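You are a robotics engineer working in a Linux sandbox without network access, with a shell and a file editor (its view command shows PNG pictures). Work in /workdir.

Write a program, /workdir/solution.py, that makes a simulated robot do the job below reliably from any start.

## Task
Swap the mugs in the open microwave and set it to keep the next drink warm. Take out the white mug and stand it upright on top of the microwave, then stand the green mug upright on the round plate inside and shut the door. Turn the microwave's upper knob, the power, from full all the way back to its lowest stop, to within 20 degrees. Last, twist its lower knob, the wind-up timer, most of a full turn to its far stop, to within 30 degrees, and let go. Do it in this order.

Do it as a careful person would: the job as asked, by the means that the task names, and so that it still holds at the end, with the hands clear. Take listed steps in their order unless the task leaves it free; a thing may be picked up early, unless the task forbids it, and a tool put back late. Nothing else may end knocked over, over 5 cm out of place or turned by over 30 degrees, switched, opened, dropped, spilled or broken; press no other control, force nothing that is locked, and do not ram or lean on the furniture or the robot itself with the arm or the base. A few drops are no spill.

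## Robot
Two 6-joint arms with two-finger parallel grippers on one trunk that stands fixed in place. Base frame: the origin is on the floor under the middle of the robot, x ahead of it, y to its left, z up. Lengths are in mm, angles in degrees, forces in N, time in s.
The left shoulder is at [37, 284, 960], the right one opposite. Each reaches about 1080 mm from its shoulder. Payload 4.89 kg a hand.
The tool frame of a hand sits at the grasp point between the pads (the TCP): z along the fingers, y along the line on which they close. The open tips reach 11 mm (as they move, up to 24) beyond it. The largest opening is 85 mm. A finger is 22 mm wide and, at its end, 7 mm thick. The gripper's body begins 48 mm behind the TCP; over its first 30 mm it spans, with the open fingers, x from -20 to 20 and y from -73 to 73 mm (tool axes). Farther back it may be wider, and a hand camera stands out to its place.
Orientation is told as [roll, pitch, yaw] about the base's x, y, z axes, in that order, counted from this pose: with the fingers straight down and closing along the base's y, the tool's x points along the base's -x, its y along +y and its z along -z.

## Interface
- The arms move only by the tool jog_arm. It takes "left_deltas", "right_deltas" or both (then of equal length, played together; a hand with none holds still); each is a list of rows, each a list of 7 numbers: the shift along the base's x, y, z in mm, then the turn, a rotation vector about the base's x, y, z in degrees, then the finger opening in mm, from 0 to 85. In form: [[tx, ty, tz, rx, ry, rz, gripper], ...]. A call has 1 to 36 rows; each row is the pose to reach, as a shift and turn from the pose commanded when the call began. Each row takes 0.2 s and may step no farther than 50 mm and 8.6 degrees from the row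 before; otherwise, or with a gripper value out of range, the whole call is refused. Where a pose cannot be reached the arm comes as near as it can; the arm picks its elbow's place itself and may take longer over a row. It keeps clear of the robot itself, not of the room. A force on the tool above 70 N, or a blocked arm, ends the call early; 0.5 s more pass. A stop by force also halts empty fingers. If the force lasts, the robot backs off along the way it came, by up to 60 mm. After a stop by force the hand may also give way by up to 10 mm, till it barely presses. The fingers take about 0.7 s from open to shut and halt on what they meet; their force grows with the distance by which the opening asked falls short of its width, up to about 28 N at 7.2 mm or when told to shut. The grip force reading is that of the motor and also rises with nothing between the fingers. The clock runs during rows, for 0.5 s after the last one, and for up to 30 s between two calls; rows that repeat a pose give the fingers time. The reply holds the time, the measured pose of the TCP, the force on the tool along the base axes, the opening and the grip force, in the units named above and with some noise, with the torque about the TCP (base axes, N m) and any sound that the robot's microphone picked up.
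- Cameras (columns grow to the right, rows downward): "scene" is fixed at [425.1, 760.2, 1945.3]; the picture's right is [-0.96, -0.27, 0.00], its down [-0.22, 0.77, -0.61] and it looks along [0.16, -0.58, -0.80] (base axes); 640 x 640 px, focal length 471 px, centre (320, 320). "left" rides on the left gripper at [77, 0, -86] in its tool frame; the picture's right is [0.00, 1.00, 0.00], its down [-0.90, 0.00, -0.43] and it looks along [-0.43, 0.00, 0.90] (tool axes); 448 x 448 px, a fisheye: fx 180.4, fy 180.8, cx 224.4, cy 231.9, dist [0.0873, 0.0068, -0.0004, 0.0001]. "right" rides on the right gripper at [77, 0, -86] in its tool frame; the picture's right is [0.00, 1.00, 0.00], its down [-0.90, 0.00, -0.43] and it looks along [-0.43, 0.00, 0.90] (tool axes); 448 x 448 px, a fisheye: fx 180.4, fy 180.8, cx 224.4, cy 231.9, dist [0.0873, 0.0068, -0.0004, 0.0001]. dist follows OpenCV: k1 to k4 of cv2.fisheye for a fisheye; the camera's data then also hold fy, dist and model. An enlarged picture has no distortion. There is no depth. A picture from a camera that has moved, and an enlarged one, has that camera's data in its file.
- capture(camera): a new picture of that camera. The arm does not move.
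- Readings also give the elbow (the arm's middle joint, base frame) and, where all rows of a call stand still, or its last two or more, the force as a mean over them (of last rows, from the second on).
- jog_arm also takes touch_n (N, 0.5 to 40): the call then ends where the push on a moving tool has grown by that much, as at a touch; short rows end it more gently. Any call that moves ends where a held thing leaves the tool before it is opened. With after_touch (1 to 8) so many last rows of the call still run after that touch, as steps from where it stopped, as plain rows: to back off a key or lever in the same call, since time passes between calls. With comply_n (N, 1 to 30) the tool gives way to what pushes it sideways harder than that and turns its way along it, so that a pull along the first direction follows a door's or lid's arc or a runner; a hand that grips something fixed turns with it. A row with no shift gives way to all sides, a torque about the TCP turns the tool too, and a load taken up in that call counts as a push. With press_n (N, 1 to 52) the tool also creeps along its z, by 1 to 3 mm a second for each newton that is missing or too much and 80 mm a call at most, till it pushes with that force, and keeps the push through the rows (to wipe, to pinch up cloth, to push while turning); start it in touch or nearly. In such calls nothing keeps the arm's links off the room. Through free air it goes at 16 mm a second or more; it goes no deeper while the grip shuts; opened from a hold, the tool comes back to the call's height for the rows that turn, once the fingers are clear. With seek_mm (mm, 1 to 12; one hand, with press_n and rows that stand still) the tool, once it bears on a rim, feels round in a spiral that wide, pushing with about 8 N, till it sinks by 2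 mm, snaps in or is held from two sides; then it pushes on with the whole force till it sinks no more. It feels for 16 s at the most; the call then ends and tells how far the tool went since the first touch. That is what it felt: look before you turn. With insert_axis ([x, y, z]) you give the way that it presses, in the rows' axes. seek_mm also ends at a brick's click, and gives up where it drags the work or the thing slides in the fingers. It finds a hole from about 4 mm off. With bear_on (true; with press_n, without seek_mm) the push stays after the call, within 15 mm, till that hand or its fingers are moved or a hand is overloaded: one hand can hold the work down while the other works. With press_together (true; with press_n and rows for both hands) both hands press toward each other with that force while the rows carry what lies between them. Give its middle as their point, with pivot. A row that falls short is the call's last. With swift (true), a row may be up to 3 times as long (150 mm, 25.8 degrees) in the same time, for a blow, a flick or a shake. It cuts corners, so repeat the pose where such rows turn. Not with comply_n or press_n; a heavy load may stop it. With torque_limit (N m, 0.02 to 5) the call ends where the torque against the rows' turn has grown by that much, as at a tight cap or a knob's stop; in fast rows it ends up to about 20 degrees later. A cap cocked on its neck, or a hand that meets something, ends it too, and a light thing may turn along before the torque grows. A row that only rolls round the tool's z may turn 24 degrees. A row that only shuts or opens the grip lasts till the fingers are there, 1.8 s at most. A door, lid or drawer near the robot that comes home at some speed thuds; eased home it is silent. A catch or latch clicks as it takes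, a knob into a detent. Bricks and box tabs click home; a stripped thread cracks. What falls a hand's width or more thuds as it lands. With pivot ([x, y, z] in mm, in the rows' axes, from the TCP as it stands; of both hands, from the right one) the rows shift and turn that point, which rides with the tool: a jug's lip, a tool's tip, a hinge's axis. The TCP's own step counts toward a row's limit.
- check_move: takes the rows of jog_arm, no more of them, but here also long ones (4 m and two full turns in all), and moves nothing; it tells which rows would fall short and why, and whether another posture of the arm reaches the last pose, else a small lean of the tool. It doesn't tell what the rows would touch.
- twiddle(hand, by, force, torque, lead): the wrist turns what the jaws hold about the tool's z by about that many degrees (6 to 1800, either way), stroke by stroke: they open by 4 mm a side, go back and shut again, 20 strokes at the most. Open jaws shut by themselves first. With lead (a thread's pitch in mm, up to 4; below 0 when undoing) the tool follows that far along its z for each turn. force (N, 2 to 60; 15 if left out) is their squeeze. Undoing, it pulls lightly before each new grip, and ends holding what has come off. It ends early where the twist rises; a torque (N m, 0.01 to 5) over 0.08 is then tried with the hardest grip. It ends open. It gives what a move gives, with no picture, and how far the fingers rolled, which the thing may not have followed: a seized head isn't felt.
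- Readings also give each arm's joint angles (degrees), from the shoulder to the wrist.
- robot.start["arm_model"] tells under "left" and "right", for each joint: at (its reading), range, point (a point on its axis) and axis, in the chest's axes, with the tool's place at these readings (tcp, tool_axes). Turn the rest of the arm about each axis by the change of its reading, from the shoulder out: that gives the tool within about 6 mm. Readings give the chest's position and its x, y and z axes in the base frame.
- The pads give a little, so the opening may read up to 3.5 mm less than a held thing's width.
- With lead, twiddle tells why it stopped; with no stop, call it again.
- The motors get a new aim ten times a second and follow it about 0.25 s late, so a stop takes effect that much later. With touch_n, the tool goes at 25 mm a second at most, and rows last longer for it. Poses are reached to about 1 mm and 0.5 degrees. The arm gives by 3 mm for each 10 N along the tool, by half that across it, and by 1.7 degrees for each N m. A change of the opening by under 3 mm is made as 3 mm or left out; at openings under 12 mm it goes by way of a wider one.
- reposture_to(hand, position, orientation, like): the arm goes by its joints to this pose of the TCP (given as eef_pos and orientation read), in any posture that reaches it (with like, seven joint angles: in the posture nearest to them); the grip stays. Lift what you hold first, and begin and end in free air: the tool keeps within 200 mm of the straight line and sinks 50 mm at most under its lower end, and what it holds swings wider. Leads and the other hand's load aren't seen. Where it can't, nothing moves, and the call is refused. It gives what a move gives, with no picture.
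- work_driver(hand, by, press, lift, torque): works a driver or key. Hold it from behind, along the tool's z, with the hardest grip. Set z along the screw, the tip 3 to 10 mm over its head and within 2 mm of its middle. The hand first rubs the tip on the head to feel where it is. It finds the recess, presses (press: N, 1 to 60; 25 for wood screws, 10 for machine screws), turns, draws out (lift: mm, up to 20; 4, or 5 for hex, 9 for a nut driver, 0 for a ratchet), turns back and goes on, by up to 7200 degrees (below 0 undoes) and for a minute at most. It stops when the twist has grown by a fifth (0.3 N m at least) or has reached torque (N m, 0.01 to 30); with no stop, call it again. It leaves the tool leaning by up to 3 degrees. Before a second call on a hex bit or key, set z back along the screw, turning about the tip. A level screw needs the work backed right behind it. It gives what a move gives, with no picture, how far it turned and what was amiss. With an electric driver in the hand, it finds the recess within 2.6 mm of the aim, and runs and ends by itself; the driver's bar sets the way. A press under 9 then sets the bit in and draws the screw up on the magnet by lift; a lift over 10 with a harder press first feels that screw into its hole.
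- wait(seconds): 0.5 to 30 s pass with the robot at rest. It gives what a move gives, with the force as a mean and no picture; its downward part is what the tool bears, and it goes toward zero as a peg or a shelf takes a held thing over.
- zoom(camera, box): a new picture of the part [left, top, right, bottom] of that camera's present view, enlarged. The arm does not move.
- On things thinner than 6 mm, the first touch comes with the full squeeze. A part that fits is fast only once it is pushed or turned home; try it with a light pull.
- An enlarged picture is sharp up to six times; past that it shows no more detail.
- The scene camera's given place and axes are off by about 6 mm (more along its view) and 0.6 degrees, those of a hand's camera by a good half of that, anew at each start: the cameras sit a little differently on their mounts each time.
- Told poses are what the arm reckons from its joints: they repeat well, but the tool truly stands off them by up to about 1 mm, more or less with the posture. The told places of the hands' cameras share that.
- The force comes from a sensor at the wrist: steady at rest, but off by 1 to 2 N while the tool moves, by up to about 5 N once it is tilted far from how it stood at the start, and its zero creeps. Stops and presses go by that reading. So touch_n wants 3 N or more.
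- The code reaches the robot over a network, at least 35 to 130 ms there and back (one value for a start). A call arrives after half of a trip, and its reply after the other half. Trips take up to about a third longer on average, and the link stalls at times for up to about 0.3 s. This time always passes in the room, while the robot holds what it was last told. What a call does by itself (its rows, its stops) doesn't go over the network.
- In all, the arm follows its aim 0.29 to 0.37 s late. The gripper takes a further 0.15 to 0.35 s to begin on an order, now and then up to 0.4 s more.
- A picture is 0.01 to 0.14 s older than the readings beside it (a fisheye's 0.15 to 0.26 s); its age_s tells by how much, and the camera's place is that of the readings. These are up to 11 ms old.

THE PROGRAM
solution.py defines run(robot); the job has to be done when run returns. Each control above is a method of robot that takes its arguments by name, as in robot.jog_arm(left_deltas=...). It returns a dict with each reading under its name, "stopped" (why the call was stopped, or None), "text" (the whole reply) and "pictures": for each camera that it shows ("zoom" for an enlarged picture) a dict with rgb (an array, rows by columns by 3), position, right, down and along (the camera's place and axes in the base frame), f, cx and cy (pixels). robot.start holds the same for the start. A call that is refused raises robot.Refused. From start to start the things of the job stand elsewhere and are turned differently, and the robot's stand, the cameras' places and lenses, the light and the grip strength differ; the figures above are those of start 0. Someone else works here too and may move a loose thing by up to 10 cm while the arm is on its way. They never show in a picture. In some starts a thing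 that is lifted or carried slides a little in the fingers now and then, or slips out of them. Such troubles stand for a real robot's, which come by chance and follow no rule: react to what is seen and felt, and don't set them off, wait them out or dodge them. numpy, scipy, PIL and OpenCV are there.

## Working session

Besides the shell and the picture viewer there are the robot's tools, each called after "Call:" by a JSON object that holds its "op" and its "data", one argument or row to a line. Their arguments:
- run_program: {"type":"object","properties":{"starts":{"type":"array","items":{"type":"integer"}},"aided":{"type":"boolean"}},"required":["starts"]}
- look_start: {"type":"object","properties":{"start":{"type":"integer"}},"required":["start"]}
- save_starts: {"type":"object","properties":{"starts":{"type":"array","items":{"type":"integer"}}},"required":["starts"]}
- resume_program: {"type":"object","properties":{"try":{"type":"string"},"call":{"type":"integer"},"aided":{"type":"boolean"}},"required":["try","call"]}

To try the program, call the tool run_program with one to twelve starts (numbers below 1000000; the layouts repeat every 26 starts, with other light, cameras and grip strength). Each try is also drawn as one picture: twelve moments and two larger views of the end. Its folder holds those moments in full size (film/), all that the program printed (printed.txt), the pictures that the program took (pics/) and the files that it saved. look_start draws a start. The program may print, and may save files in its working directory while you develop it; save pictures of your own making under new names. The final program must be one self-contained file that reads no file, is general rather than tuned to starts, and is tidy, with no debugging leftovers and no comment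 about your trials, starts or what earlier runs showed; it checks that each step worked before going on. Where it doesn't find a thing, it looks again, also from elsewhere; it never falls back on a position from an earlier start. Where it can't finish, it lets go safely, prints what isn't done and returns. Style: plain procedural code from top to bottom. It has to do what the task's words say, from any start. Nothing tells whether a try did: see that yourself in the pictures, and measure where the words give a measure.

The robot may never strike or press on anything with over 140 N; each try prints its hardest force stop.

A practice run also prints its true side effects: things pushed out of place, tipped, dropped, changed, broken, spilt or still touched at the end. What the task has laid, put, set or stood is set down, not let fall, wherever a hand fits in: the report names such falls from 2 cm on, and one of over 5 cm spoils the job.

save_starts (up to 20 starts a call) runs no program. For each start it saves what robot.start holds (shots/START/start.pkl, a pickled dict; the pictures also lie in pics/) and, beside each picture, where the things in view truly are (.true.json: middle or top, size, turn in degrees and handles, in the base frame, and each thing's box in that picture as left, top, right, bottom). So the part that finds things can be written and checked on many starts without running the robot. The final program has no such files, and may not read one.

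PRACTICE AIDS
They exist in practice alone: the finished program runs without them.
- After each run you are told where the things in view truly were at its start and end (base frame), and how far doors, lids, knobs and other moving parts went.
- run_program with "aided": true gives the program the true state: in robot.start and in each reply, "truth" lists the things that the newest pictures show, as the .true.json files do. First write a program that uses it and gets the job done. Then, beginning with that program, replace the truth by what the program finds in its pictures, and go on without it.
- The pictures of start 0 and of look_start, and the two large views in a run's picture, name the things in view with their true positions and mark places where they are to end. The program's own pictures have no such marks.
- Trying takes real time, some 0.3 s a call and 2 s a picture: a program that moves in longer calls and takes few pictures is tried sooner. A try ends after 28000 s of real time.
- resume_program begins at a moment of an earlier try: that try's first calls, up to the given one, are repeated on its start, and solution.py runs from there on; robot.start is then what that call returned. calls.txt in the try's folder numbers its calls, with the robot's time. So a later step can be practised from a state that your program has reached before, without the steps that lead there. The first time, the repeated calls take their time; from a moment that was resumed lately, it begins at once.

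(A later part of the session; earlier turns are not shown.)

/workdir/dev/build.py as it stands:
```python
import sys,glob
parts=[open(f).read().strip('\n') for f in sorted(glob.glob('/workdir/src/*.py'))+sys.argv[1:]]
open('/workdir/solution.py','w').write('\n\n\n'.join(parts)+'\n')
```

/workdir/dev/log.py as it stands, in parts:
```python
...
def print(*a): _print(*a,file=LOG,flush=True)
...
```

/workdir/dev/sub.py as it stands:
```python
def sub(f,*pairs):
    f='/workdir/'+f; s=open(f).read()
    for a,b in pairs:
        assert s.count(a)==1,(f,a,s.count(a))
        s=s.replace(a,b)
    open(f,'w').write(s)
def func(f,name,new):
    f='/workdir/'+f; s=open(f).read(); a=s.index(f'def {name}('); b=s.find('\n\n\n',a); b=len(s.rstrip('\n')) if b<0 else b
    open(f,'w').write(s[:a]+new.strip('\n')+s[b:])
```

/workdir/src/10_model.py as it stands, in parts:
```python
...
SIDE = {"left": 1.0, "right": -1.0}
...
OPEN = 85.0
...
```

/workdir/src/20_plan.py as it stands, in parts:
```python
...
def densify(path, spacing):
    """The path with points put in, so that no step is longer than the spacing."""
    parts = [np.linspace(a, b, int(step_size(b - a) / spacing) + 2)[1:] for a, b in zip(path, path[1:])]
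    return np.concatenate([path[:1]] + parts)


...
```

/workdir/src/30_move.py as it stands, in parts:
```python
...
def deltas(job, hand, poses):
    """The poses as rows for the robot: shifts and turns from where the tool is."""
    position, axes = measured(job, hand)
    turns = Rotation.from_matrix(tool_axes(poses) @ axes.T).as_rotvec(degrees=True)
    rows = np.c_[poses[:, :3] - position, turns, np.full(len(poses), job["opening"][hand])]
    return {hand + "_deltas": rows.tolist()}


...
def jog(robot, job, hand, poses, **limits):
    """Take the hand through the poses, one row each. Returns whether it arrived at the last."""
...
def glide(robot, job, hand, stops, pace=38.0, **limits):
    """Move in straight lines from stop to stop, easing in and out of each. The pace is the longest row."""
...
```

```bash
cd /workdir && cat src/10_model.py src/20_plan.py
```

```text
"""Swap the mugs in the microwave, shut its door, turn the power down and wind up the timer.

A pose is (x, y, z, yaw, pitch, roll): the TCP, the bearing of the fingers, their slope below the
horizon and the turn about them; at roll 0 the camera hangs under the hand.
The oven's frame has its origin on the counter under the middle of the opening, x pointing inward.
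A mug is (x, y, z, bearing of the handle), at the middle of its foot.
"""
import itertools

import cv2
import numpy as np
from scipy.optimize import least_squares
from scipy.spatial.distance import cdist
from scipy.spatial.transform import Rotation

UP, RAISE = np.eye(3)[2], np.eye(6)[2]
SIDE = {"left": 1.0, "right": -1.0}
OTHER = {"left": "right", "right": "left"}
OPEN = 85.0
RANDOM = np.random.default_rng(0)

# The robot: link lengths, joint limits with a reserve, and its stand as boxes.
UPPER_ARM, FOREARM, WRIST_OFFSET, WRIST_LINK, TOOL_LENGTH = 425.0, 392.0, 134.0, 100.0, 242.0
HOUSING, ELBOW = 77.0, 105.0
JOINT_LOW = np.array([-165, -90, 12, -60, 15, -172])
JOINT_HIGH = np.array([165, 107, 160, 270, 143, 172])
STAND = np.array([[(-200, -570, 0), (165, 570, 800)], [(-125, -30, 0), (-60, 30, 1440)],
                  [(-125, -90, 1440), (35, 90, 2000)]], np.float32)

# A hand's camera: its place in the tool frame, how far its mount may be off, and how edges are rated.
CAMERA, MOUNT_SPREAD = np.array([77.0, 0.0, -86.0]), np.array([2.5, 2.5, 4.5, 0.2, 0.2, 0.25])
PIXELS_PER_MM, FAINT_EDGE, CLEAR_MATCH = 1.5, 0.01, 0.22

# The shape of the microwave, its door and the furniture round it, in the oven's frame; boxes are two corners.
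PLATE, PLATE_RADIUS, TOP = np.array([148.0, 0.0, 52.0]), 124.0, 270.0
OPENING = np.array([(1.0, -155.0, 39.5), (1.0, 155.0, 241.5)])
HINGE, DOOR_OPEN, AJAR = np.array([-32.0, 181.0, 0.0]), 100.0, 8.0
POWER_KNOB, TIMER_KNOB = np.array([-62.0, -221.0, 194.0]), np.array([-62.0, -221.0, 97.0])
LOWEST_POWER, FULL_TIME = 0.0, 300.0
ON_TOP = np.array([[(50, -225, TOP - 10), (272, 130, TOP + 10)]], np.float32)
ON_PLATE = np.array([[PLATE - (48, 48, 10), PLATE + (48, 48, 10)]], np.float32)
UNSEEN_COUNTER = np.array([[(-20, -1400, 0), (600, -277, 100)]], np.float32)
COUNTER_CELLS = np.stack(np.meshgrid(np.arange(-30, 400, 4.0), np.arange(-1000, -295, 4.0), indexing="ij"), -1)
ROOM = np.array([
    [(-4, -277, 0), (324, -155, TOP)], [(-4, 155, 0), (324, 183, TOP)],
    [(-2, -277, 241), (324, 183, TOP)], [(-5, -277, 0), (324, 183, 40)],
    [(294, -277, 0), (324, 183, TOP)], [(-32, -277, 0), (0, -165, TOP)],
    [(-62, -241, 77), (0, -201, 214)], [(-50, -1400, -980), (600, 240, 0)],
    [(-130, -1400, -980), (0, 240, -55)], [(320, -1400, 450), (600, 300, 900)],
    [(425, -1400, 0), (600, -277, 250)]], np.float32)
DOOR = np.array([[(-2, -34, 12), (346, 0, TOP)], [(308, 0, 45), (324, 46, 235)]], np.float32)

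# The mugs: the handle is a tube along these (radius, height) points; the arcs are the edges
# of foot and rim that a picture shows, as (radius, height, bearing from the camera's side).
MUG_RADIUS, MUG_HEIGHT, TUBE = 39.0, 90.0, 5.5
HANDLE = np.array([(42, 73.5), (50, 73.5), (58, 73.5), (66, 70), (71, 64), (72.5, 56), (72.5, 48),
                   (72.5, 40), (70, 32), (64, 26), (56, 22), (49, 19), (42, 17)])
MUG_ARCS = np.array([(38.5, 3, 0), (38.5, 88.7, 0), (36, 90, 0), (35, 88.5, 180), (38, 89.5, 180)])


# ---------------------------------------------------------------- geometry

def heading(degrees):
    """Level unit vectors with these bearings."""
    angle = np.radians(degrees)
    return np.stack([np.cos(angle), np.sin(angle), np.zeros_like(angle)], -1)


def spin(degrees):
    return Rotation.from_euler("z", degrees, degrees=True).as_matrix()


def wrap(degrees):
    return (degrees + 180.0) % 360.0 - 180.0


def grid(*values):
    """All combinations of the values, one to a row."""
    return np.array(list(itertools.product(*values)), float).reshape(-1, len(values))


def from_oven(job, points):
    return job["oven"][:3] + np.asarray(points, float) @ spin(job["oven"][3]).T


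def to_oven(job, points):
    return (points - job["oven"][:3]) @ spin(job["oven"][3])


def tool_axes(poses):
    """For each pose, the matrix whose columns are the tool's axes."""
    pitch, roll = np.radians(poses[..., 4:5]), np.radians(poses[..., 5:6])
    z = heading(poses[..., 3]) * np.cos(pitch) - UP * np.sin(pitch)
    y = heading(poses[..., 3] + 90)
    x = np.cross(y, z)
    return np.stack([x * np.cos(roll) + y * np.sin(roll), y * np.cos(roll) - x * np.sin(roll), z], -1)


def arm_spheres(job, hand, poses, axes):
    """Inverse kinematics: the room left to the joint limits, and spheres that cover the arm."""
    def dot(a, b):
        return (a * b).sum(1)

    mirror = np.array([1.0, SIDE[hand], 1.0])
    tool_x, tool_z = axes[:, :, 0] * mirror, axes[:, :, 2] * mirror
    wrist = (poses[:, :3] - job["base"][hand]) * mirror - TOOL_LENGTH * tool_z
    reach = np.hypot(wrist[:, 0], wrist[:, 1])
    swing = np.degrees(np.arctan2(wrist[:, 1], wrist[:, 0]) + np.arcsin(WRIST_OFFSET / np.maximum(reach, WRIST_OFFSET)))
    outward, inward = heading(swing), heading(swing - 90)
    tilt = np.arctan2(-dot(tool_z, outward), -tool_z[:, 2])
    link = outward * np.cos(tilt)[:, None] - UP * np.sin(tilt)[:, None]
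    end = wrist - WRIST_LINK * link - (WRIST_OFFSET - 7) * inward
    far, high = dot(end, outward), end[:, 2]
    bend = np.arccos(np.clip((far**2 + high**2 - UPPER_ARM**2 - FOREARM**2) / (2 * UPPER_ARM * FOREARM), -1, 1))
    lean = np.arctan2(far, high) - np.arctan2(FOREARM * np.sin(bend), UPPER_ARM + FOREARM * np.cos(bend))
    joints = np.degrees(np.stack([np.radians(swing), lean, bend, lean + bend - tilt,
                                  np.arccos(np.clip(dot(tool_z, inward), -1, 1)),
                                  np.arctan2(dot(np.cross(link, tool_x), tool_z), -dot(link, tool_x))], 1))
    folded = np.maximum(joints[:, 3] - 25, 95 - joints[:, 4])
    slack = np.minimum(4 * np.c_[joints - JOINT_LOW, JOINT_HIGH - joints, folded].min(1), reach - 165)
    elbow = UPPER_ARM * (outward * np.sin(lean)[:, None] + UP * np.cos(lean)[:, None])
    links = [(138 * inward, elbow + 138 * inward, 72, 7), (elbow + 7 * inward, end, 66, 10),
             (end, wrist - WRIST_LINK * link, 42, 4), (wrist - 50 * link, wrist, 42, 2),
             (wrist - 25 * tool_z, wrist + 100 * tool_z, 40, 7)]
    centres = np.concatenate([np.linspace(a, b, count, axis=1) for a, b, _, count in links], 1)
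    radii = np.concatenate([[radius] * count for _, _, radius, count in links])
    return slack, centres * mirror + job["base"][hand], radii


def robot_gap(job, hand, centres, radii):
    """Distance from an arm's spheres to the stand and to the other arm where that is parked."""
    parked = job["parking"][OTHER[hand]][None]
    _, (others,), sizes = arm_spheres(job, OTHER[hand], parked, tool_axes(parked))
    others = np.vstack([others, others[6], job["base"][OTHER[hand]], parked[0, :3] - 50 * tool_axes(parked)[0, :, 2]])
    apart = cdist(centres.reshape(-1, 3), others) - np.r_[sizes, ELBOW, HOUSING, 100] - 10
    return (np.minimum(apart.min(1).reshape(centres.shape[:2]), box_gap(centres, STAND)) - radii).min(1)


def hand_boxes(opening):
    """One half (y > 0) of the gripper with its camera, as boxes in the tool frame."""
    pad, tip = opening / 2, 24 - 13 * (opening / OPEN) ** 2
    return np.array([[(-11, pad, tip - 38), (11, pad + 14, tip)],
                     [(-19, max(pad - 2.5, 0), -95), (19, max(pad + 32.5, 58), tip - 40)],
                     [(-19, 25, -70), (19, 40, -43)], [(-20, 0, -65), (20, 40, -48)],
                     [(-28, 0, -80), (28, 30, -65)], [(-38, 0, -140), (38, 20, -80)],
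                     [(66, 0, -112), (97, 13, -83)], [(-53, 0, -119), (-28, 18, -81)]], np.float32)


def mug_spheres(mug):
    """Small spheres that cover a mug's wall and handle."""
    rings = [heading(np.arange(0, 360, 15.0)) * (MUG_RADIUS - 2) + UP * z for z in (2, 30, 50, 70, 88)]
    handle = heading(mug[3]) * HANDLE[:, :1] + UP * HANDLE[:, 1:]
    return mug[:3] + np.concatenate(rings + [handle]), np.r_[np.full(120, 2.0), np.full(len(HANDLE), TUBE)]


def box_gap(points, boxes):
    """Signed distance from each point to the nearest box."""
    x, y, z = np.ascontiguousarray(np.moveaxis(points, -1, 0), np.float32)
    gap = np.full(x.shape, 1e4, np.float32)
    for low, high in boxes:
        a, b, c = [np.maximum(low[i] - v, v - high[i]) for i, v in enumerate((x, y, z))]
        inside = np.minimum(np.maximum(np.maximum(a, b), c), 0)
        gap = np.minimum(gap, inside + np.sqrt(np.maximum(a, 0)**2 + np.maximum(b, 0)**2 + np.maximum(c, 0)**2))
    return gap


def post_gap(points, foot, radius, height):
    """Signed distance from each point to an upright cylinder."""
    return np.maximum(np.hypot(points[..., 0] - foot[0], points[..., 1] - foot[1]) - radius,
                      np.maximum(points[..., 2] - foot[2] - height, foot[2] - points[..., 2]))


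def room_gap(job, points, door):
    """Distance from points (poses x points x 3) to the furniture, the door and the clutter."""
    local = to_oven(job, points)
    angle = np.reshape(door, (-1, 1))
    door_axes = heading(-90 - angle), heading(180 - angle), UP
    on_door = np.stack([((local - HINGE) * way).sum(-1) for way in door_axes], -1)
    return np.minimum.reduce([box_gap(local, ROOM), box_gap(local, job["clutter"]), box_gap(on_door, DOOR),
                              post_gap(local, PLATE * [1, 1, 0], PLATE_RADIUS, PLATE[2])])


def hand_to_mug_gap(poses, axes, mug, opening=OPEN):
    """For each pose, the distance from the gripper and its camera to the mug."""
    centres, radii = mug_spheres(mug)
    local = (centres - poses[:, None, :3]) @ axes
    local[..., 1] = np.abs(local[..., 1])
    return (box_gap(local, hand_boxes(opening)) - radii).min(1)


def clearance(job, hand, poses, mugs=None, load=None, opening=OPEN, door=None):
    """For each pose, the room that arm, hand and load have. Close passes by a mug count for more than they are."""
    door = job["door"] if door is None else door
    axes = tool_axes(poses)
    slack, centres, radii = arm_spheres(job, hand, poses, axes)
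    corners = np.concatenate([grid((low[0], high[0]), (-high[1], high[1]), (low[2], high[2]))
                              for low, high in hand_boxes(opening)[[0, 1, 5, 6, 7]]])
    if load is not None:
        corners = np.concatenate([corners, load])
    tool = poses[:, None, :3] + corners @ axes.transpose(0, 2, 1)
    padding = np.r_[np.zeros(40), np.full(len(corners) - 40, 3.0)]
    gaps = [slack, (room_gap(job, centres, door) - radii).min(1), (room_gap(job, tool, door) + padding).min(1),
            robot_gap(job, hand, centres, radii)]
    for mug in (job["mugs"] if mugs is None else mugs).values():
        gaps.append((post_gap(centres, mug, MUG_RADIUS + 25, MUG_HEIGHT) - radii)[:, :-2].min(1))
        near = np.linalg.norm(poses[:, :3] - mug[:3], axis=1) < 300
        gap = np.full(len(poses), 1e4)
        if near.any():
            gap[near] = hand_to_mug_gap(poses[near], axes[near], mug, opening)
        if load is not None:
            gap = np.minimum(gap, post_gap(tool[:, 40:], mug, 2 * MUG_RADIUS, MUG_HEIGHT).min(1))
        gaps.append(gap + np.minimum(2 * gap, 7))
    return np.minimum.reduce(gaps)


# ---------------------------------------------------------------- planning

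def step_size(change):
    """One length for shifts and turns together."""
    return np.maximum(np.linalg.norm(change[..., :3], axis=-1), 6 * np.linalg.norm(change[..., 3:], axis=-1))


def densify(path, spacing):
    """The path with points put in, so that no step is longer than the spacing."""
    parts = [np.linspace(a, b, int(step_size(b - a) / spacing) + 2)[1:] for a, b in zip(path, path[1:])]
    return np.concatenate([path[:1]] + parts)


def free_route(job, hand, start, goal, **scene):
    """A way with room to spare between two poses, by trees grown from both ends; None if there is none."""
    ends = clearance(job, hand, np.array([start, goal]), **scene)

    def advance(a, b, wanted):
        poses = densify(np.array([a, b]), 14)
        needed = np.minimum(ends[0] - 2 + step_size(poses - start) / 10, ends[1] - 2 + step_size(poses - goal) / 10)
        blocked = np.nonzero(clearance(job, hand, poses, **scene) < np.minimum(needed, wanted))[0]
        return poses[max(blocked[0] - 2, 0)] if len(blocked) else b

    spread = np.array([130, 130, 130, 20, 15, 0] if scene.get("load") is None else [110, 110, 25, 20, 0, 0])
    trees, target = [[start[None]], [goal[None]]], goal
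    for count in range(400):
        wanted = 30 if count < 150 else 14
        for tree in trees[::-1] if count % 2 else trees:
            branch = tree[step_size(np.array([branch[-1] for branch in tree]) - target).argmin()]
            target = advance(branch[-1], target, wanted)
            tree.append(np.vstack([branch, target]))
        if np.array_equal(trees[0][-1][-1], trees[1][-1][-1]):
            break
        target = start + (goal - start) * RANDOM.uniform() + RANDOM.normal(size=6) * spread * RANDOM.uniform(0.2, 1.6)
    else:
        return None
    route = np.concatenate([trees[0][-1], trees[1][-1][-2::-1]])
    for _ in range(2):
        stops = densify(route[::-1], 70)
        kept = [0]
        while kept[-1] < len(stops) - 1:
            here, ahead = stops[kept[-1]], range(len(stops) - 1, kept[-1], -1)
            direct = (i for i in ahead if np.array_equal(advance(here, stops[i], wanted), stops[i]))
            kept.append(next(direct, ahead[-1]))
        route = stops[kept]
    return route


def way_out(job, hand, pose, **scene):
    """The roomiest way back from a tight pose into free air, found by a beam search, and its least clearance."""
    tilts = (0,) if scene.get("load") is not None else (-1, 0, 1)
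    moves = grid((-3, 0, 3), (-4, -2, 0, 2), (-1.5, 0, 1.5), tilts)
    effort = 0.02 * np.abs(moves / [3, 4, 1.5, 1]).sum(1)
    paths, costs, least = pose[None, None], np.zeros(1), np.full(1, np.inf)
    hopeless = min(clearance(job, hand, pose[None], **scene)[0] - 3, 0)
    for _ in range(50):
        last = paths[:, -1]
        shifts = np.c_[moves[:, 1], moves[:, 0], np.full(len(moves), -8)] @ tool_axes(last).transpose(0, 2, 1)
        turns = np.broadcast_to(np.c_[moves[:, 2:], np.zeros(len(moves))], shifts.shape)
        options = (last[:, None] + np.concatenate([shifts, turns], 2)).reshape(-1, 6)
        parent = np.repeat(np.arange(len(last)), len(moves))
        gap = np.minimum(clearance(job, hand, options, **scene), 40)
        total = costs[parent] + 20 * np.exp(-gap / 5) - 0.02 * gap + np.tile(effort, len(last))
        order = np.argsort(total)
        _, first = np.unique(np.round(options[order] / [9, 6, 3, 3, 2, 1]), axis=0, return_index=True)
        keep = order[np.sort(first)[:4]]
        paths = np.concatenate([paths[parent[keep]], options[keep, None]], 1)
        costs, least = total[keep], np.minimum(least[parent[keep]], gap[keep])
        if gap[keep[0]] >= 30 or least[0] < hopeless:
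            break
    return paths[0], least[0]


def hold_poses(foot, holds):
    """Tool poses for holds (yaw, pitch, height, how far the TCP stays short of the axis) on a mug standing at foot."""
    return np.c_[foot - heading(holds[:, 0]) * holds[:, 3:4] + UP * holds[:, 2:3], holds[:, :2], np.zeros(len(holds))]


def load_points(mug, pose):
    """The outline of a held mug in the tool frame."""
    rings = [heading(np.arange(0, 360, 30.0)) * (MUG_RADIUS + 3) + UP * z for z in (0, MUG_HEIGHT)]
    handle = heading(mug[3]) * 2 * MUG_RADIUS + UP * np.array([[20], [80]])
    return (mug[:3] + np.concatenate(rings + [handle]) - pose[:3]) @ tool_axes(pose)


def firmness(holds):
    """How far the pads reach down the mug's wall."""
    return MUG_HEIGHT - holds[:, 2] + 11 / np.cos(np.radians(np.minimum(holds[:, 1], 45)))


def other_mugs(job, name):
    return {key: mug for key, mug in job["mugs"].items() if key != name}


def rank_holds(job, hand, name, holds):
    """The holds that fit on the mug where it stands, with a merit for each."""
    mug = job["mugs"][name]
    poses = hold_poses(mug[:3], holds)
    room = clearance(job, hand, poses, mugs=other_mugs(job, name))
    holds, poses, room = holds[room > 2], poses[room > 2], room[room > 2]
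    axes = tool_axes(poses)
    handle = heading(mug[3]) * HANDLE[:, :1] + UP * HANDLE[:, 1:] + mug[:3]
    snug = np.full(len(poses), 10.0)
    for back in range(0, 61, 10):
        local = (handle - poses[:, None, :3]) @ axes + [0, 0, back]
        local[..., 1] = np.abs(local[..., 1])
        snug = np.minimum(snug, box_gap(local, hand_boxes(OPEN)).min(1) - TUBE)
    keep = (snug > 1.5) & (hand_to_mug_gap(poses, axes, mug) > 1.5)
    merit = (10 * np.log(np.minimum(firmness(holds), 36)) + 5 * np.log(np.maximum(snug, 1))
             + 8 * np.log(np.minimum(room, 20)) - 0.4 * holds[:, 3])
    return holds[keep], merit[keep]


def rank_moves(job, hand, name, holds, spots, yaws, worth):
    """The best few ways to take the mug by one of the holds and stand it on one of the spots (x, y, z, cost).

    worth rates each spot for each bearing of the handle. Each way comes as a plan that still lacks its paths.
    """
    mug = job["mugs"][name]
    holds, merit = rank_holds(job, hand, name, holds)
    if not len(holds):
        return
    index, yaw = np.repeat(np.arange(len(spots)), len(yaws)), np.tile(yaws, len(spots))
    kinds, kind = np.unique(holds[:, 1:], axis=0, return_inverse=True)
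    fits = []
    for rest in kinds:
        poses = hold_poses(spots[index, :3], np.c_[yaw, np.tile(rest, (len(yaw), 1))])
        room = clearance(job, hand, poses + RAISE, mugs=other_mugs(job, name))
        fits.append(np.where(room > 3, 8 * np.log(np.clip(room, 1, 20)) - spots[index, 3], -np.inf))
    turn = yaw - holds[:, :1]
    ends = np.array(fits)[kind.ravel()] - 0.02 * np.abs(turn) + worth[index, np.round(mug[3] + turn).astype(int) % 360]
    merit = merit + ends.max(1)
    order = np.argsort(-merit)[:np.isfinite(merit).sum()]
    _, distinct = np.unique(np.round(holds[order, :3] / [12, 5, 10]), axis=0, return_index=True)
    for i in order[np.sort(distinct)[:12]]:
        j = ends[i].argmax()
        placed = np.r_[spots[index[j], :3], mug[3] + turn[i, j]]
        first, last = hold_poses(np.array([mug[:3], placed[:3]]), np.array([holds[i], np.r_[yaw[j], holds[i, 1:]]]))
        reach, room = way_out(job, hand, first)
        if room > 2 and way_out(job, hand, last, mugs={**job["mugs"], name: placed})[1] > 2:
            yield {"hand": hand, "hold": holds[i], "load": load_points(mug, first), "reach": reach[::-1],
                   "placed": placed, "last": last}


def plan_carry(job, hand, name, holds, spots, yaws, worth=None):
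    """Plan to lift the mug, carry it through free air and lower it; None if nothing fits."""
    mug = job["mugs"][name]
    rise = spots[0, 2] + 10 - mug[2] if to_oven(job, mug[:3])[2] < 10 else 1.5
    worth = np.zeros((len(spots), 360)) if worth is None else worth
    for plan in rank_moves(job, hand, name, holds, spots, yaws, worth):
        scene = {"mugs": other_mugs(job, name), "load": plan["load"]}
        lift = way_out(job, hand, plan["reach"][-1] + rise * RAISE, **scene)[0]
        lift = densify(np.vstack([plan["reach"][-1] + 1.5 * RAISE, lift]), 9)
        lower = way_out(job, hand, plan["last"] + 5 * RAISE, **scene)[0][::-1]
        if clearance(job, hand, np.vstack([lift, lower]), **scene).min() > 2:
            carry = free_route(job, hand, lift[-1], lower[0], **scene)
            if carry is not None:
                return {**plan, "lift": lift, "carry": carry, "lower": lower}
    return None


def plan_shift(job, hand, name, holds, spots, yaws, worth):
    """Plan to move and turn a mug just clear of the surface that it stands on; None if nothing fits."""
    for plan in rank_moves(job, hand, name, holds, spots, yaws, worth):
        first, last = plan["reach"][-1], plan["last"]
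        for shifted, turned in ((0.5, 0.5), (0.5, 0.2), (0.5, 0.0), (0.8, 0.0), (1.0, 0.0)):
            middle = first + (last - first) * [shifted, shifted, shifted, turned, 0, 0]
            path = densify(np.array([first, middle, last]), 8) + 4 * RAISE
            if clearance(job, hand, path, mugs=other_mugs(job, name), load=plan["load"]).min() > 2.5:
                return {**plan, "lift": path[:1], "carry": path[:1], "lower": path}
    return None


def oven_spots(job, xs, ys, z, middle, cost):
    """A grid of spots, given in the oven's frame, each with a cost that grows away from the middle."""
    local = grid(xs, ys, [z])
    return np.c_[from_oven(job, local), cost * np.hypot(*(local[:, :2] - middle).T)]


def hook_holds(job, name, span):
    """Holds with one finger through the handle, flat enough to pass the oven's opening."""
    yaws = wrap(job["mugs"][name][3] - job["oven"][3] + np.outer([-1, 1], (82, 86, 90, 94, 98, 102, 106)).ravel())
    return grid(job["oven"][3] + yaws[np.abs(yaws) <= span], (19, 22, 24, 26, 28), (42, 44, 46, 48), (1,))


def pinch_holds(yaws):
    """Firm holds on the wall alone, flat enough to pass the oven's opening."""
    holds = grid(yaws, (10, 13, 16, 19, 22, 25, 28, 31), (49, 56, 62, 68, 74, 78, 81, 84), (1,))
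    return holds[firmness(holds) >= 17.5]


def handiness(job, hand, spots):
    """For each spot and each bearing of the handle, how well a mug there could be hooked by that hand."""
    yaws = job["oven"][3] + np.arange(-60, 61, 4.0)
    poses = np.concatenate([hold_poses(spot[:3], grid(yaws, [25], [44], [1])) for spot in spots])
    before = poses - np.c_[60 * tool_axes(poses)[:, :, 2], np.zeros((len(poses), 3))]
    room = np.minimum(*[clearance(job, hand, each, mugs={}) for each in (poses, before)]).reshape(len(spots), 1, -1)
    amiss = np.abs(np.abs(wrap(np.arange(360)[:, None] - yaws)) - 92)
    return (np.where(room > 5, 8 * np.log(np.clip(room, 1, 20)), -100) - 0.6 * amiss).max(2)


def plan_white(job, hand, patient):
    """From the oven to its top, hooked by the handle; where that does not fit yet, a shift on the plate first."""
    yaws = job["oven"][3] + np.arange(-52, 53, 4.0)
    top = oven_spots(job, (70, 95, 125, 160), (-150, -100, -47, 0, 50), TOP, (160, -47), 0.04)
    plan = plan_carry(job, hand, "white", hook_holds(job, "white", 52), top, yaws[1::3])
    if plan is not None and clearance(job, hand, plan["reach"]).min() >= 4.5:
        return plan
    if not patient:
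        plan = plan or plan_carry(job, hand, "white", pinch_holds(yaws), top, yaws[1::3])
        if plan is not None:
            return plan
    light = grid(np.arange(yaws[0], yaws[-1], 2), (8, 10, 12, 14, 16, 19, 22, 25, 28),
                 (62, 74, 81, 84, 87, 90, 93), (2, 9, 15))
    front = oven_spots(job, (76, 96), (-30, 0, 30), PLATE[2], (76, 0), 0.03)
    worth = handiness(job, hand, front)
    shifts = (plan_shift(job, hand, "white", light, front, yaws, weight * worth) for weight in (1, 0))
    return next(filter(None, shifts), plan)


def plan_green(job, hand, patient):
    """From the counter onto the plate, hooked by the handle; where that does not fit yet, to a handier place first."""
    around = job["oven"][3] + np.arange(-100, 101, 5.0)
    plate = oven_spots(job, (118, 133, 148), (-25, 0, 25), PLATE[2], PLATE[:2], 0.12)
    plan = plan_carry(job, hand, "green", hook_holds(job, "green", 100), plate, around[13:28])
    if plan is not None and clearance(job, hand, plan["reach"]).min() >= 4.5:
        return plan
    if not patient:
        plan = plan or plan_carry(job, hand, "green", pinch_holds(around), plate, around[13:28])
        if plan is not None:
            return plan
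    spots = oven_spots(job, (15, 30), (-390, -430, -470, -510), 0, (30, -400), 0.02)
    spots = spots[box_gap(to_oven(job, spots[:, :3]), job["clutter"]) > 90]
    steep = grid(around[::2], (30, 40, 50, 60, 70), (62, 70, 78, 84), (1,))
    helpers = sorted(job["mounts"], key=lambda arm: np.linalg.norm(job["base"][arm] - job["mugs"]["green"][:3]))
    for helper, planner in itertools.product(helpers if len(spots) else [], (plan_shift, plan_carry)):
        staging = planner(job, helper, "green", steep, spots, around[::2], handiness(job, hand, spots))
        if staging is not None:
            return staging
    return plan
```

```bash
cd /workdir && grep -n "not in reach" runs/028_start36/log.txt | cut -c1-420; grep -n "swing\|latch" runs/028_start36/log.txt; sed -n '/swing left/,$p' runs/028_start36/log.txt | cut -c1-200 | head -30; cat src/25_plan2.py
```

```text
58:!! not in reach left [[283.0, 516.0, 1308.0, 91.0, 44.0, 0.0], [228.0, 248.0, 1328.0, 20.0, 45.0, 0.0], [-49.0, 208.0, 1422.0, -35.0, 76.0, 0.0], [-70.0, 270.0, 1460.0, -90.0, 90.0, 0.0]]
59:!! not in reach left [[283.0, 516.0, 1308.0, 91.0, 44.0, 0.0], [229.0, 294.0, 1316.0, 47.0, 71.0, 0.0], [-14.0, 190.0, 1365.0, -3.0, 77.0, 0.0], [-70.0, 270.0, 1460.0, -90.0, 90.0, 0.0]]
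60:!! not in reach left [[283.0, 516.0, 1308.0, 91.0, 44.0, 0.0], [186.0, 269.0, 1485.0, 25.0, 56.0, 0.0], [-33.0, 254.0, 1457.0, -21.0, 77.0, 0.0], [-70.0, 270.0, 1460.0, -90.0, 90.0, 0.0]]
61:!! not in reach left [[283.0, 516.0, 1308.0, 91.0, 44.0, 0.0], [252.0, 322.0, 1429.0, 46.0, 59.0, 0.0], [75.0, 214.0, 1477.0, 6.0, 68.0, 0.0], [-82.0, 263.0, 1453.0, -49.0, 83.0, 0.0], [-73.0, 268.0, 1458.0, -80.0, 88.0, 0.0], [-70.0, 270.0, 1460.0, -90.0, 90.0, 0.0]]
62:!! not in reach left [[283.0, 516.0, 1308.0, 91.0, 44.0, 0.0], [273.0, 494.0, 1333.0, 79.0, 49.0, 0.0], [238.0, 352.0, 1239.0, 61.0, 58.0, 0.0], [132.0, 271.0, 1252.0, 30.0, 61.0, 0.0], [-52.0, 217.0, 1411.0, -24.0, 84.0, 0.0], [-70.0, 270.0, 1460.0, -90.0, 90.0, 0.0]]
63:!! not in reach left [[283.0, 516.0, 1308.0, 91.0, 44.0, 0.0], [297.0, 370.0, 1385.0, 42.0, 84.0, 0.0], [202.0, 122.0, 1426.0, -38.0, 60.0, 0.0], [-120.0, 255.0, 1398.0, -36.0, 74.0, 0.0], [-70.0, 270.0, 1460.0, -90.0, 90.0, 0.0]]
56:swing left 86.0
57:swing right 8.0
64:latch left [ 359.7  217.8 1255.8   -0.1   75.     0. ]
swing left 86.0
swing right 8.0
!! not in reach left [[283.0, 516.0, 1308.0, 91.0, 44.0, 0.0], [228.0, 248.0, 1328.0, 20.0, 45.0, 0.0], [-49.0, 208.0, 1422.0, -35.0, 76.0, 0.0], [-70.0, 270.0, 1460.0, -90.0, 90.0, 0.0]]
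!! not in reach left [[283.0, 516.0, 1308.0, 91.0, 44.0, 0.0], [229.0, 294.0, 1316.0, 47.0, 71.0, 0.0], [-14.0, 190.0, 1365.0, -3.0, 77.0, 0.0], [-70.0, 270.0, 1460.0, -90.0, 90.0, 0.0]]
!! not in reach left [[283.0, 516.0, 1308.0, 91.0, 44.0, 0.0], [186.0, 269.0, 1485.0, 25.0, 56.0, 0.0], [-33.0, 254.0, 1457.0, -21.0, 77.0, 0.0], [-70.0, 270.0, 1460.0, -90.0, 90.0, 0.0]]
!! not in reach left [[283.0, 516.0, 1308.0, 91.0, 44.0, 0.0], [252.0, 322.0, 1429.0, 46.0, 59.0, 0.0], [75.0, 214.0, 1477.0, 6.0, 68.0, 0.0], [-82.0, 263.0, 1453.0, -49.0, 83.0, 0.0], [-73.0, 268.0, 
!! not in reach left [[283.0, 516.0, 1308.0, 91.0, 44.0, 0.0], [273.0, 494.0, 1333.0, 79.0, 49.0, 0.0], [238.0, 352.0, 1239.0, 61.0, 58.0, 0.0], [132.0, 271.0, 1252.0, 30.0, 61.0, 0.0], [-52.0, 217.0,
!! not in reach left [[283.0, 516.0, 1308.0, 91.0, 44.0, 0.0], [297.0, 370.0, 1385.0, 42.0, 84.0, 0.0], [202.0, 122.0, 1426.0, -38.0, 60.0, 0.0], [-120.0, 255.0, 1398.0, -36.0, 74.0, 0.0], [-70.0, 270
latch left [ 359.7  217.8 1255.8   -0.1   75.     0. ]
450s left shut_door [40] roll 0 [ -49.3 -131.3  276.1] F [-5.8, 0.2, 0.6] w 0.0  ['heard: click']
456s left shut_door [4] roll 0 [ -49.7 -130.7  276. ] F [0.4, 0.2, -0.1] w 0.0 stopped in row 20 (left hand): the force on the to 
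pointer 180.0 []
486s left work_knob [4] roll 0 [ -77.7 -221.1  194.1] F [3.5, 0.8, -0.3] w 25.7 stopped in row 7 (left hand): the force on the too 
495s left work_knob [0.25] roll -147 [ -79.2 -222.3  195.2] F [7.2, -5.9, 6.8] w 8.9  ['heard: click, click']
515s left work_knob [0.25] roll -0 [ -79.1 -222.   193.8] F [6.3, 0.5, -0.2] w 9.2 stopped in row 15 (left hand): the torque grew by  ['heard: click']
pointer 0.0 []
pointer 0.0 []
535s left work_knob [4] roll 0 [ -77.8 -221.6   96.9] F [3.1, 1.1, 0.5] w 25.7 stopped in row 7 (left hand): the force on the too 
568s left work_knob [0.25] roll 120 [ -79.9 -221.8   97.8] F [4.7, 1.5, 0.8] w 8.9 stopped in row 32 (left hand): the torque grew by  
pointer 298.0 []
def door_point(job, angle, along, out, height):
    """Points that ride with the door: along it from the hinge and out from its outer face."""
    level = heading(-90 - angle) * along + heading(180 - angle) * np.reshape(out, (-1, 1))
    return from_oven(job, HINGE + level + UP * height)


def tip_poses(points, yaw, pitch, roll=0.0):
    """Poses that put the tips of the shut fingers at the points."""
    poses = np.column_stack(np.broadcast_arrays(*np.transpose(points), yaw, pitch, roll))
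    poses[:, :3] -= 24 * tool_axes(poses)[:, :, 2]
    return poses


def plan_swing(job, hand):
    """The arc on which the fingers, behind the door's top edge, push it furthest, and the door's angle after it.

    The arc begins above the door. It ends short where the door would meet the arm or its shoulder.
    """
    angles = np.r_[job["door"], job["door"], np.arange(job["door"] - 2, AJAR - 1, -2)]
    yaws = np.arange(-90, 151, 15.0)
    yaw, angle = np.repeat(yaws, len(angles)), np.tile(angles, len(yaws))
    best, best_merit = (None, job["door"]), 0.0
    for along, pitch in grid((170, 210, 250, 280), (85, 70, 52, 38, 30)):
        lean = np.maximum(np.cos(np.radians(180 - angle - yaw)), 0) / np.tan(np.radians(pitch))
        out = (13 + 25 * lean).reshape(len(yaws), -1)
        out[:, :2] = np.maximum(out[:, :2], 48)
        arcs = tip_poses(door_point(job, angle, along, out, TOP - 22), job["oven"][3] + yaw, pitch)
        arcs[::len(angles), 2] += 50
        slack, centres, radii = arm_spheres(job, hand, arcs, tool_axes(arcs))
        housing = job["base"][hand] + (centres[:, :1] - job["base"][hand]) * np.array([[0.13], [0.55]])
        room = np.minimum.reduce([slack, (room_gap(job, centres, angle) - radii).min(1),
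                                  2 * (room_gap(job, housing, angle) - HOUSING - 5).min(1),
                                  2 * clearance(job, hand, arcs, opening=0.0, door=0.0)])
        room = np.minimum.accumulate(room.reshape(len(yaws), -1), axis=1)
        last = np.maximum((room > 6).sum(1) - 1, 0)
        least = np.minimum(room[np.arange(len(yaws)), last], 45)
        merit = (last > 1) * (30 * last + least + 0.04 * along + 0.2 * pitch - 0.03 * np.abs(yaws))
        i = merit.argmax()
        if merit[i] > best_merit:
            best, best_merit = (arcs.reshape(len(yaws), -1, 6)[i, :last[i] + 1], angles[last[i]]), merit[i]
    return best


def arm_room(job, hand, poses):
    """The least room that the arm, without its hand, has in these poses."""
    slack, centres, radii = arm_spheres(job, hand, poses, tool_axes(poses))
    return min(3 * slack.min(), (room_gap(job, centres, job["door"]) - radii).min(),
               robot_gap(job, hand, centres, radii).min())


def plan_latch(job):
    """The hand, and its poses before, near and at the door's shut place, for the push above the door's handle.

    The arm is stiffer across the tool than along it, so steep fingers spring less when the catch gives.
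    """
    options = []
    for hand, (yaw, pitch) in itertools.product(SIDE, grid((0, -20, 20), (75, 65, 55, 35))):
        out = 11 * np.sin(np.radians(pitch)) + np.array([30 + 6 * job["door"], 20, 0])
        poses = tip_poses(door_point(job, 0.0, 312, out, TOP - 17), job["oven"][3] + yaw, pitch)
        past_mug = hand_to_mug_gap(poses, tool_axes(poses), job["mugs"]["white"], 0.0).min()
        merit = min(arm_room(job, hand, poses), past_mug, 25) - 0.2 * abs(yaw) + 0.3 * pitch + (hand == job["hand"])
        options.append((merit, hand, poses))
    return max(options, key=lambda option: option[0])[1:]


def knob_poses(job, knob, depth, roll):
    """Level poses on a knob's axis, with the fingertips so deep past the front of its blade."""
    depth, roll = np.broadcast_arrays(np.atleast_1d(depth), roll)
    return tip_poses(from_oven(job, knob + depth[:, None] * [1.0, 0, 0]), job["oven"][3], 0.0, roll)


def knob_hand(job, knob):
    """Of the hands with a calibrated camera, the one with the most room to work the knob."""
    poses = knob_poses(job, knob, -5, np.linspace(-150, 150, 11))
    return max(job["mounts"], key=lambda hand: min(arm_room(job, hand, poses), 20) + (hand == "right"))


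def vantages(job, hand, target, distance, yaw, pitch, roll=0.0):
    """Free poses from which the camera sees the target, the nearest to the wished one first."""
    offsets = np.random.default_rng(0).normal(size=(500, 5)) * np.linspace(0, 2.5, 500)[:, None]
    offsets = offsets[np.argsort(np.linalg.norm(offsets, axis=1))]
    wishes = np.array([job["oven"][3] + yaw, pitch, roll, distance, 12]) + offsets * [12, 8, 8, distance / 8, 8]
    poses = np.c_[np.zeros((len(wishes), 3)), wishes[:, :3]]
    aside = np.radians(np.clip(wishes[:, 4:], -15, 28))
    sight = (tool_axes(poses) @ np.c_[-np.sin(aside), 0 * aside, np.cos(aside)][..., None])[..., 0]
    eye = target - sight * wishes[:, 3:4]
    poses[:, :3] = eye - tool_axes(poses) @ CAMERA
    rays = np.linspace(eye, target - 70 * sight, 25, axis=1)
    unhidden = room_gap({**job, "clutter": []}, rays, job["door"]).min(1) > 25
    return poses[unhidden & (clearance(job, hand, poses) > 32)]
```

```bash
cd /workdir && cat > dev/probe_tuck.py <<'EOF'
def run(robot):
    start = robot.start
    base = {hand: np.add(start["chest position"], start["arm_model"][hand]["point"][0]) for hand in SIDE}
    parking = {hand: np.r_[base[hand] + [290, 130 * side, 490], 25 * side, 70, 0] for hand, side in SIDE.items()}
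    job = {"reading": start, "base": base, "parking": parking, "opening": dict.fromkeys(SIDE, OPEN),
           "pose": {hand: np.r_[start[hand + "_eef_pos"], start[hand + "_orientation"][2], 90, 0] for hand in SIDE}}
    print(base)
    for h in SIDE: print(glide(robot,job,h,parking[h]))
    hand='left'
    print(glide(robot,job,hand,np.r_[252,322,1429,46,59,0.]))
    for mid,end in [([[75,214,1477,6,68,0],[-82,263,1453,-49,83,0]],[-70,270,1460,-90,90,0]),
                ([[186,269,1485,25,56,0],[-33,254,1457,-21,77,0]],[-70,270,1460,-90,90,0]),
                ([[150,180,1500,-60,90,0]],[-70,270,1460,-90,90,0]),
                ([[150,180,1500,-60,90,0]],[-50,260,1470,-80,90,0]),
                ]:
        route=np.vstack([job['pose'][hand],mid,end])
        poses = densify(route, 10)
        picked = np.unique(np.linspace(1, len(poses) - 1, 36).round().astype(int))
        t=robot.check_move(**deltas(job, hand, poses[picked]))["text"]
        print(t[:700]); print('--')
EOF
python dev/build.py dev/probe_tuck.py
```

```text
(no output)
```

Call:
{"op": "run_program", "data": {
  "starts": [33],
  "aided": true
}}

```text
start 33: the program ran to its end; ended at 10 s after 7 calls; force stops 0; side effects: none; picture: runs/029_start33/film.png
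truly, at the start (base frame, mm): mug middle [886.0, 526.0, 1077.0], turned -17.0 degrees; microwave top top [898.0, 450.0, 1250.0], turned -90.0 degrees; mug middle [972.0, -36.0, 1025.0], turned 167.0 degrees; microwave plate top [884.0, 497.0, 1032.0], turned -90.0 degrees; microwave door middle [532.0, 694.0, 1121.0], turned to 100.0 degrees (shut 0.0, open 100.0); microwave power dial middle [690.0, 276.0, 1174.0], turned to 180.0 degrees (shut 0.0, open 180.0); microwave timer dial middle [690.0, 276.0, 1077.0], turned to 0.0 degrees (shut 0.0, open 300.0); bread roll middle [823.0, -360.0, 1007.0]; mug middle [874.0, -187.0, 1025.0], turned -110.0 degrees
truly, at the end (base frame, mm): mug middle [886.0, 526.0, 1077.0], turned -17.0 degrees; microwave top top [898.0, 450.0, 1250.0], turned -90.0 degrees; mug middle [972.0, -36.0, 1025.0], turned 167.0 degrees; microwave plate top [884.0, 497.0, 1032.0], turned -90.0 degrees; microwave door middle [532.0, 694.0, 1121.0], turned to 100.0 degrees (shut 0.0, open 100.0); microwave power dial middle [690.0, 276.0, 1174.0], turned to 180.0 degrees (shut 0.0, open 180.0); microwave timer dial middle [690.0, 276.0, 1077.0], turned to 0.0 degrees (shut 0.0, open 300.0)
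truly, parts that move: microwave door turns from 0 (shut) to 100 (open) degrees: 100 at the start, 100 to 100 on the way, 100 at the end; microwave power dial turns from 0 (shut) to 180 (open) degrees: 180 at the start, 180 to 180 on the way, 180 at the end; microwave timer dial turns from 0 (shut) to 300 (open) degrees: 0 at the start, 0 to 0 on the way, 0 at the end
{'left': array([ 60. , 419.9, 960. ]), 'right': array([  60. , -420.1,  960. ])}
True
True
True
every row is in reach
--
every row is in reach
--
every row is in reach
--
every row is in reach
--
```

```bash
cd /workdir && grep -n "check_move" runs/028_start36/calls.txt | cut -c1-200 | tail -22; head -5 runs/028_start36/calls.txt | cut -c1-200
```

```text
217:217 300.9 s check_move
219:219 306.4 s check_move
237:237 352.0 s check_move
242:242 356.1 s check_move
248:248 362.8 s check_move
252:252 375.7 s check_move
253:253 376.0 s check_move
254:254 376.9 s check_move
255:255 377.4 s check_move
256:256 377.9 s check_move
257:257 378.6 s check_move
261:261 394.3 s check_move
267:267 427.9 s check_move
269:269 435.5 s check_move
277:277 459.4 s check_move
280:280 468.2 s check_move
286:286 478.9 s check_move
302:302 520.8 s check_move
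307:307 524.0 s check_move
312:312 527.2 s check_move
328:328 579.1 s check_move
333:333 582.4 s check_move
1 2.7 s jog_arm
2 5.8 s jog_arm
3 6.9 s wait
4 7.0 s capture
5 8.1 s wait
```

```bash
cd /workdir && cat > dev/probe_tuck.py <<'EOF'
def run(robot):
    start = robot.start
    print(start['text'][:900])
    base = {'left': np.array([ 60. , 419.9, 960. ]), 'right': np.array([  60. , -420.1,  960. ])}
    job = {"reading": start, "base": base, "opening": dict.fromkeys(SIDE, 0.), "pose": {'left':np.r_[283,516,1308,91,44,0.]}}
    job['reading']=robot.wait(seconds=0.5)
    print(job['reading']['text'][:900])
    hand='left'
    for mid,end in [([[252,322,1429,46,59,0.],[75,214,1477,6,68,0],[-82,263,1453,-49,83,0]],[-70,270,1460,-90,90,0]),
                ([[186,269,1485,25,56,0],[-33,254,1457,-21,77,0]],[-70,270,1460,-90,90,0]),
                ([[228,248,1328,20,45,0],[-49,208,1422,-35,76,0]],[-70,270,1460,-90,90,0]),
                ]:
        route=np.vstack([job['pose'][hand],mid,end])
        poses = densify(route, 10)
        picked = np.unique(np.linspace(1, len(poses) - 1, 36).round().astype(int))
        t=robot.check_move(**deltas(job, hand, poses[picked]))["text"]
        print(t[:700]); print(poses[picked].round()[:4]); print('--')
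EOF
python dev/build.py dev/probe_tuck.py; sed -n 249,262p runs/028_start36/calls.txt
```

```text
249 367.8 s jog_arm
250 372.4 s jog_arm
251 374.8 s jog_arm
252 375.7 s check_move
253 376.0 s check_move
254 376.9 s check_move
255 377.4 s check_move
256 377.9 s check_move
257 378.6 s check_move
258 386.0 s jog_arm
259 391.3 s jog_arm
260 394.0 s jog_arm
261 394.3 s check_move
262 399.4 s jog_arm
```

Call:
{"op": "resume_program", "data": {
  "try": "028_start36",
  "call": 251,
  "aided": true
}}

```text
start 36: the program ran to its end; ended at 376 s after 4 calls; force stops 0; side effects: none; picture: runs/030_start36/film.png
truly, at the start (base frame, mm): mug middle [590.0, 348.0, 1077.0], turned 34.0 degrees; microwave top top [648.0, 300.0, 1250.0], turned -90.0 degrees; mug middle [612.0, -83.0, 1025.0], turned 37.0 degrees; microwave plate top [634.0, 348.0, 1032.0], turned -90.0 degrees; microwave door middle [282.0, 544.0, 1121.0], turned to 100.0 degrees (shut 0.0, open 100.0); microwave power dial middle [440.0, 127.0, 1174.0], turned to 180.0 degrees (shut 0.0, open 180.0); microwave timer dial middle [440.0, 127.0, 1077.0], turned to 0.0 degrees (shut 0.0, open 300.0); mug middle [624.0, -337.0, 1025.0], turned -110.0 degrees; bread roll middle [573.0, -510.0, 1007.0]; radio tuning knob middle [911.0, -269.0, 1036.0], turned to 0.0 degrees (shut 0.0, open 270.0); radio volume knob middle [911.0, -222.0, 1036.0], turned to 0.0 degrees (shut 0.0, open 270.0)
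truly, at the end (base frame, mm): mug middle [583.0, 282.0, 1295.0], turned -83.0 degrees; microwave top top [648.0, 300.0, 1250.0], turned -90.0 degrees; mug middle [616.0, 366.0, 1077.0], turned 104.0 degrees; microwave plate top [634.0, 348.0, 1032.0], turned -90.0 degrees; microwave door middle [284.0, 498.0, 1121.0], turned to 84.8 degrees (shut 0.0, open 100.0); microwave power dial middle [440.0, 127.0, 1174.0], turned to 180.0 degrees (shut 0.0, open 180.0); microwave timer dial middle [440.0, 127.0, 1077.0], turned to 0.0 degrees (shut 0.0, open 300.0)
truly, parts that move: microwave door turns from 0 (shut) to 100 (open) degrees: 100 at the start, 84.8 to 100 on the way, 84.8 at the end; microwave power dial turns from 0 (shut) to 180 (open) degrees: 180 at the start, 180 to 180 on the way, 180 at the end; microwave timer dial turns from 0 (shut) to 300 (open) degrees: 0 at the start, 0 to 0 on the way, 0 at the end; radio tuning knob turns from 0 (shut) to 270 (open) degrees: 0 at the start, 0 to 0 on the way, 0 at the end; radio volume knob turns from 0 (shut) to 270 (open) degrees: 0 at the start, 0 to 0 on the way, 0 at the end; microwave turntable turns from 0 (shut) to 90 (open) degrees: -0 at the start, -0.2 to 0.2 on the way, -0.1 at the end
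pos: [283.8, 515.6, 1308.3]
left_orientation: [-0.4, -46.0, 91.7]
left_contact_force: [2.2, 0.8, 0.0]
left_moment: [-0.11, 0.34, 0.23]
left_gripper_width: 0.0
left_grasp_force: 20.5
left_joint angles: [-14.8, -37.3, 0.0, 104.1, 80.5, 134.4, 71.2]
left_elbow: [-187.0, 348.0, 1298.1]
right_eef_pos: [350.8, -549.8, 1449.3]
right_orientation: [0.3, -20.1, -24.9]
right_contact_force: [0.1, 1.2, 1.2]
right_moment: [-0.13, 0.1, -0.03]
right_gripper_width: 85.3
right_grasp_force: 0.0
right_joint angles: [-58.8, -22.3, 0.0, 63.6, 58.0, 78.7, -32.3]
right_elbow: [-16.9, -278.0, 1353.1]
left joints allow a turn about the tool's z of: [240.0, -100.0]
chest position: [0.2, 0.0, 960.0]
chest axes: [[1.0, 0.0, 0.0], [0.0, 1.0, 0.0], [0.0, 0.0, 1.0]]
time: 375.9
left_eef_pos: [283.6, 515.8, 1308.5]
left_orientation: [-0.4, -46.1, 91.8]
left_contact_force: [2.0, 0.6, -0.4]
left_mean force: [2.04, 0.6, -0.33]
left_moment: [-0.06, 0.31, 0.21]
left_gripper_width: 0.0
left_grasp_force: 20.5
left_joint angles: [-14.8, -37.3, 0.0, 104.1, 80.5, 134.4, 71.1]
left_elbow: [-186.8, 346.9, 1297.9]
right_eef_pos: [350.8, -549.9, 1449.3]
right_orientation: [0.3, -20.1, -24.9]
right_contact_force: [0.4, 1.0, 0.9]
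right_mean force: [0.26, 1.02, 1.08]
right_moment: [-0.13, 0.13, -0.03]
right_gripper_width: 85.3
right_grasp_force: 0.1
right_joint angles: [-58.8, -22.3, 0.0, 63.6, 58.0, 78.7, -32.3]
right_elbow: [-17.1, -278.9, 1353.0]
chest position: [0.2, 0.0, 960.0]
chest axes: [[1.0, 0.0, 0.0], [0.0, 1.0, 0.0], [0.0, 0.0, 1.0]]
left hand would fall short: row 36 (row 36: the arm would meet the robot's body; short by 1.0 mm and 213.0 degrees; another posture of the arm reaches the last pose)
[[ 282.  509. 1312.   89.   45.    0.]
 [ 279.  489. 1325.   85.   46.    0.]
 [ 276.  469. 1337.   80.   48.    0.]
 [ 271.  442. 1354.   74.   50.    0.]]
--
left hand would fall short: row 36 (row 36: the arm would meet the robot's body; short by 2.0 mm and 213.0 degrees; another posture of the arm reaches the last pose)
[[ 281.  510. 1312.   89.   44.    0.]
 [ 274.  492. 1325.   85.   45.    0.]
 [ 264.  468. 1343.   78.   46.    0.]
 [ 257.  450. 1355.   73.   47.    0.]]
--
left hand would fall short: row 36 (row 36: the arm would meet the robot's body; short by 4.0 mm and 217.0 degrees; another posture of the arm reaches the last pose)
[[ 282.  510. 1308.   89.   44.    0.]
 [ 278.  491. 1310.   84.   44.    0.]
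 [ 273.  466. 1312.   78.   44.    0.]
 [ 269.  447. 1313.   73.   44.    0.]]
--
```

```bash
cd /workdir && python - <<'EOF'
exec(open('dev/sub.py').read())
sub('src/30_move.py',("""    rows = np.c_[poses[:, :3] - position, turns,""","""    for before, turn in zip(turns, turns[1:]):
        if before @ turn < -90**2:  # Past half a turn: keep going round the same way.
            turn *= 1 - 360 / np.linalg.norm(turn)
    rows = np.c_[poses[:, :3] - position, turns,"""))
EOF
sed -n 12,25p src/30_move.py
cat >> dev/probe_tuck.py <<'EOF'
    print(glide(robot,job,hand,np.r_[252,322,1429,46,59,0.]), glide(robot,job,hand,np.r_[350,300,1500,10,60,0.]))
    print(glide(robot,job,hand,np.r_[350,300,1500,10,60,-120.]))
    rows=np.array([np.r_[350,300,1500,10,60,r] for r in np.arange(-113,121,7.)])
    print(np.round(deltas(job,hand,rows)['left_deltas'])[[0,24,25,26,27,-1]].tolist())
    print(jog(robot,job,hand,rows), job['pose'][hand], job['reading']['text'][:300])
EOF
sed -i "s/    print(start\['text'\]\[:900\])//; s/    print(job\['reading'\]\['text'\]\[:900\])//" dev/probe_tuck.py
python dev/build.py dev/probe_tuck.py
```

```text
def deltas(job, hand, poses):
    """The poses as rows for the robot: shifts and turns from where the tool is."""
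    position, axes = measured(job, hand)
    turns = Rotation.from_matrix(tool_axes(poses) @ axes.T).as_rotvec(degrees=True)
    for before, turn in zip(turns, turns[1:]):
        if before @ turn < -90**2:  # Past half a turn: keep going round the same way.
            turn *= 1 - 360 / np.linalg.norm(turn)
    rows = np.c_[poses[:, :3] - position, turns, np.full(len(poses), job["opening"][hand])]
    return {hand + "_deltas": rows.tolist()}


def in_reach(robot, job, hand, route):
    """Whether the robot says that the arm can follow the route."""
```

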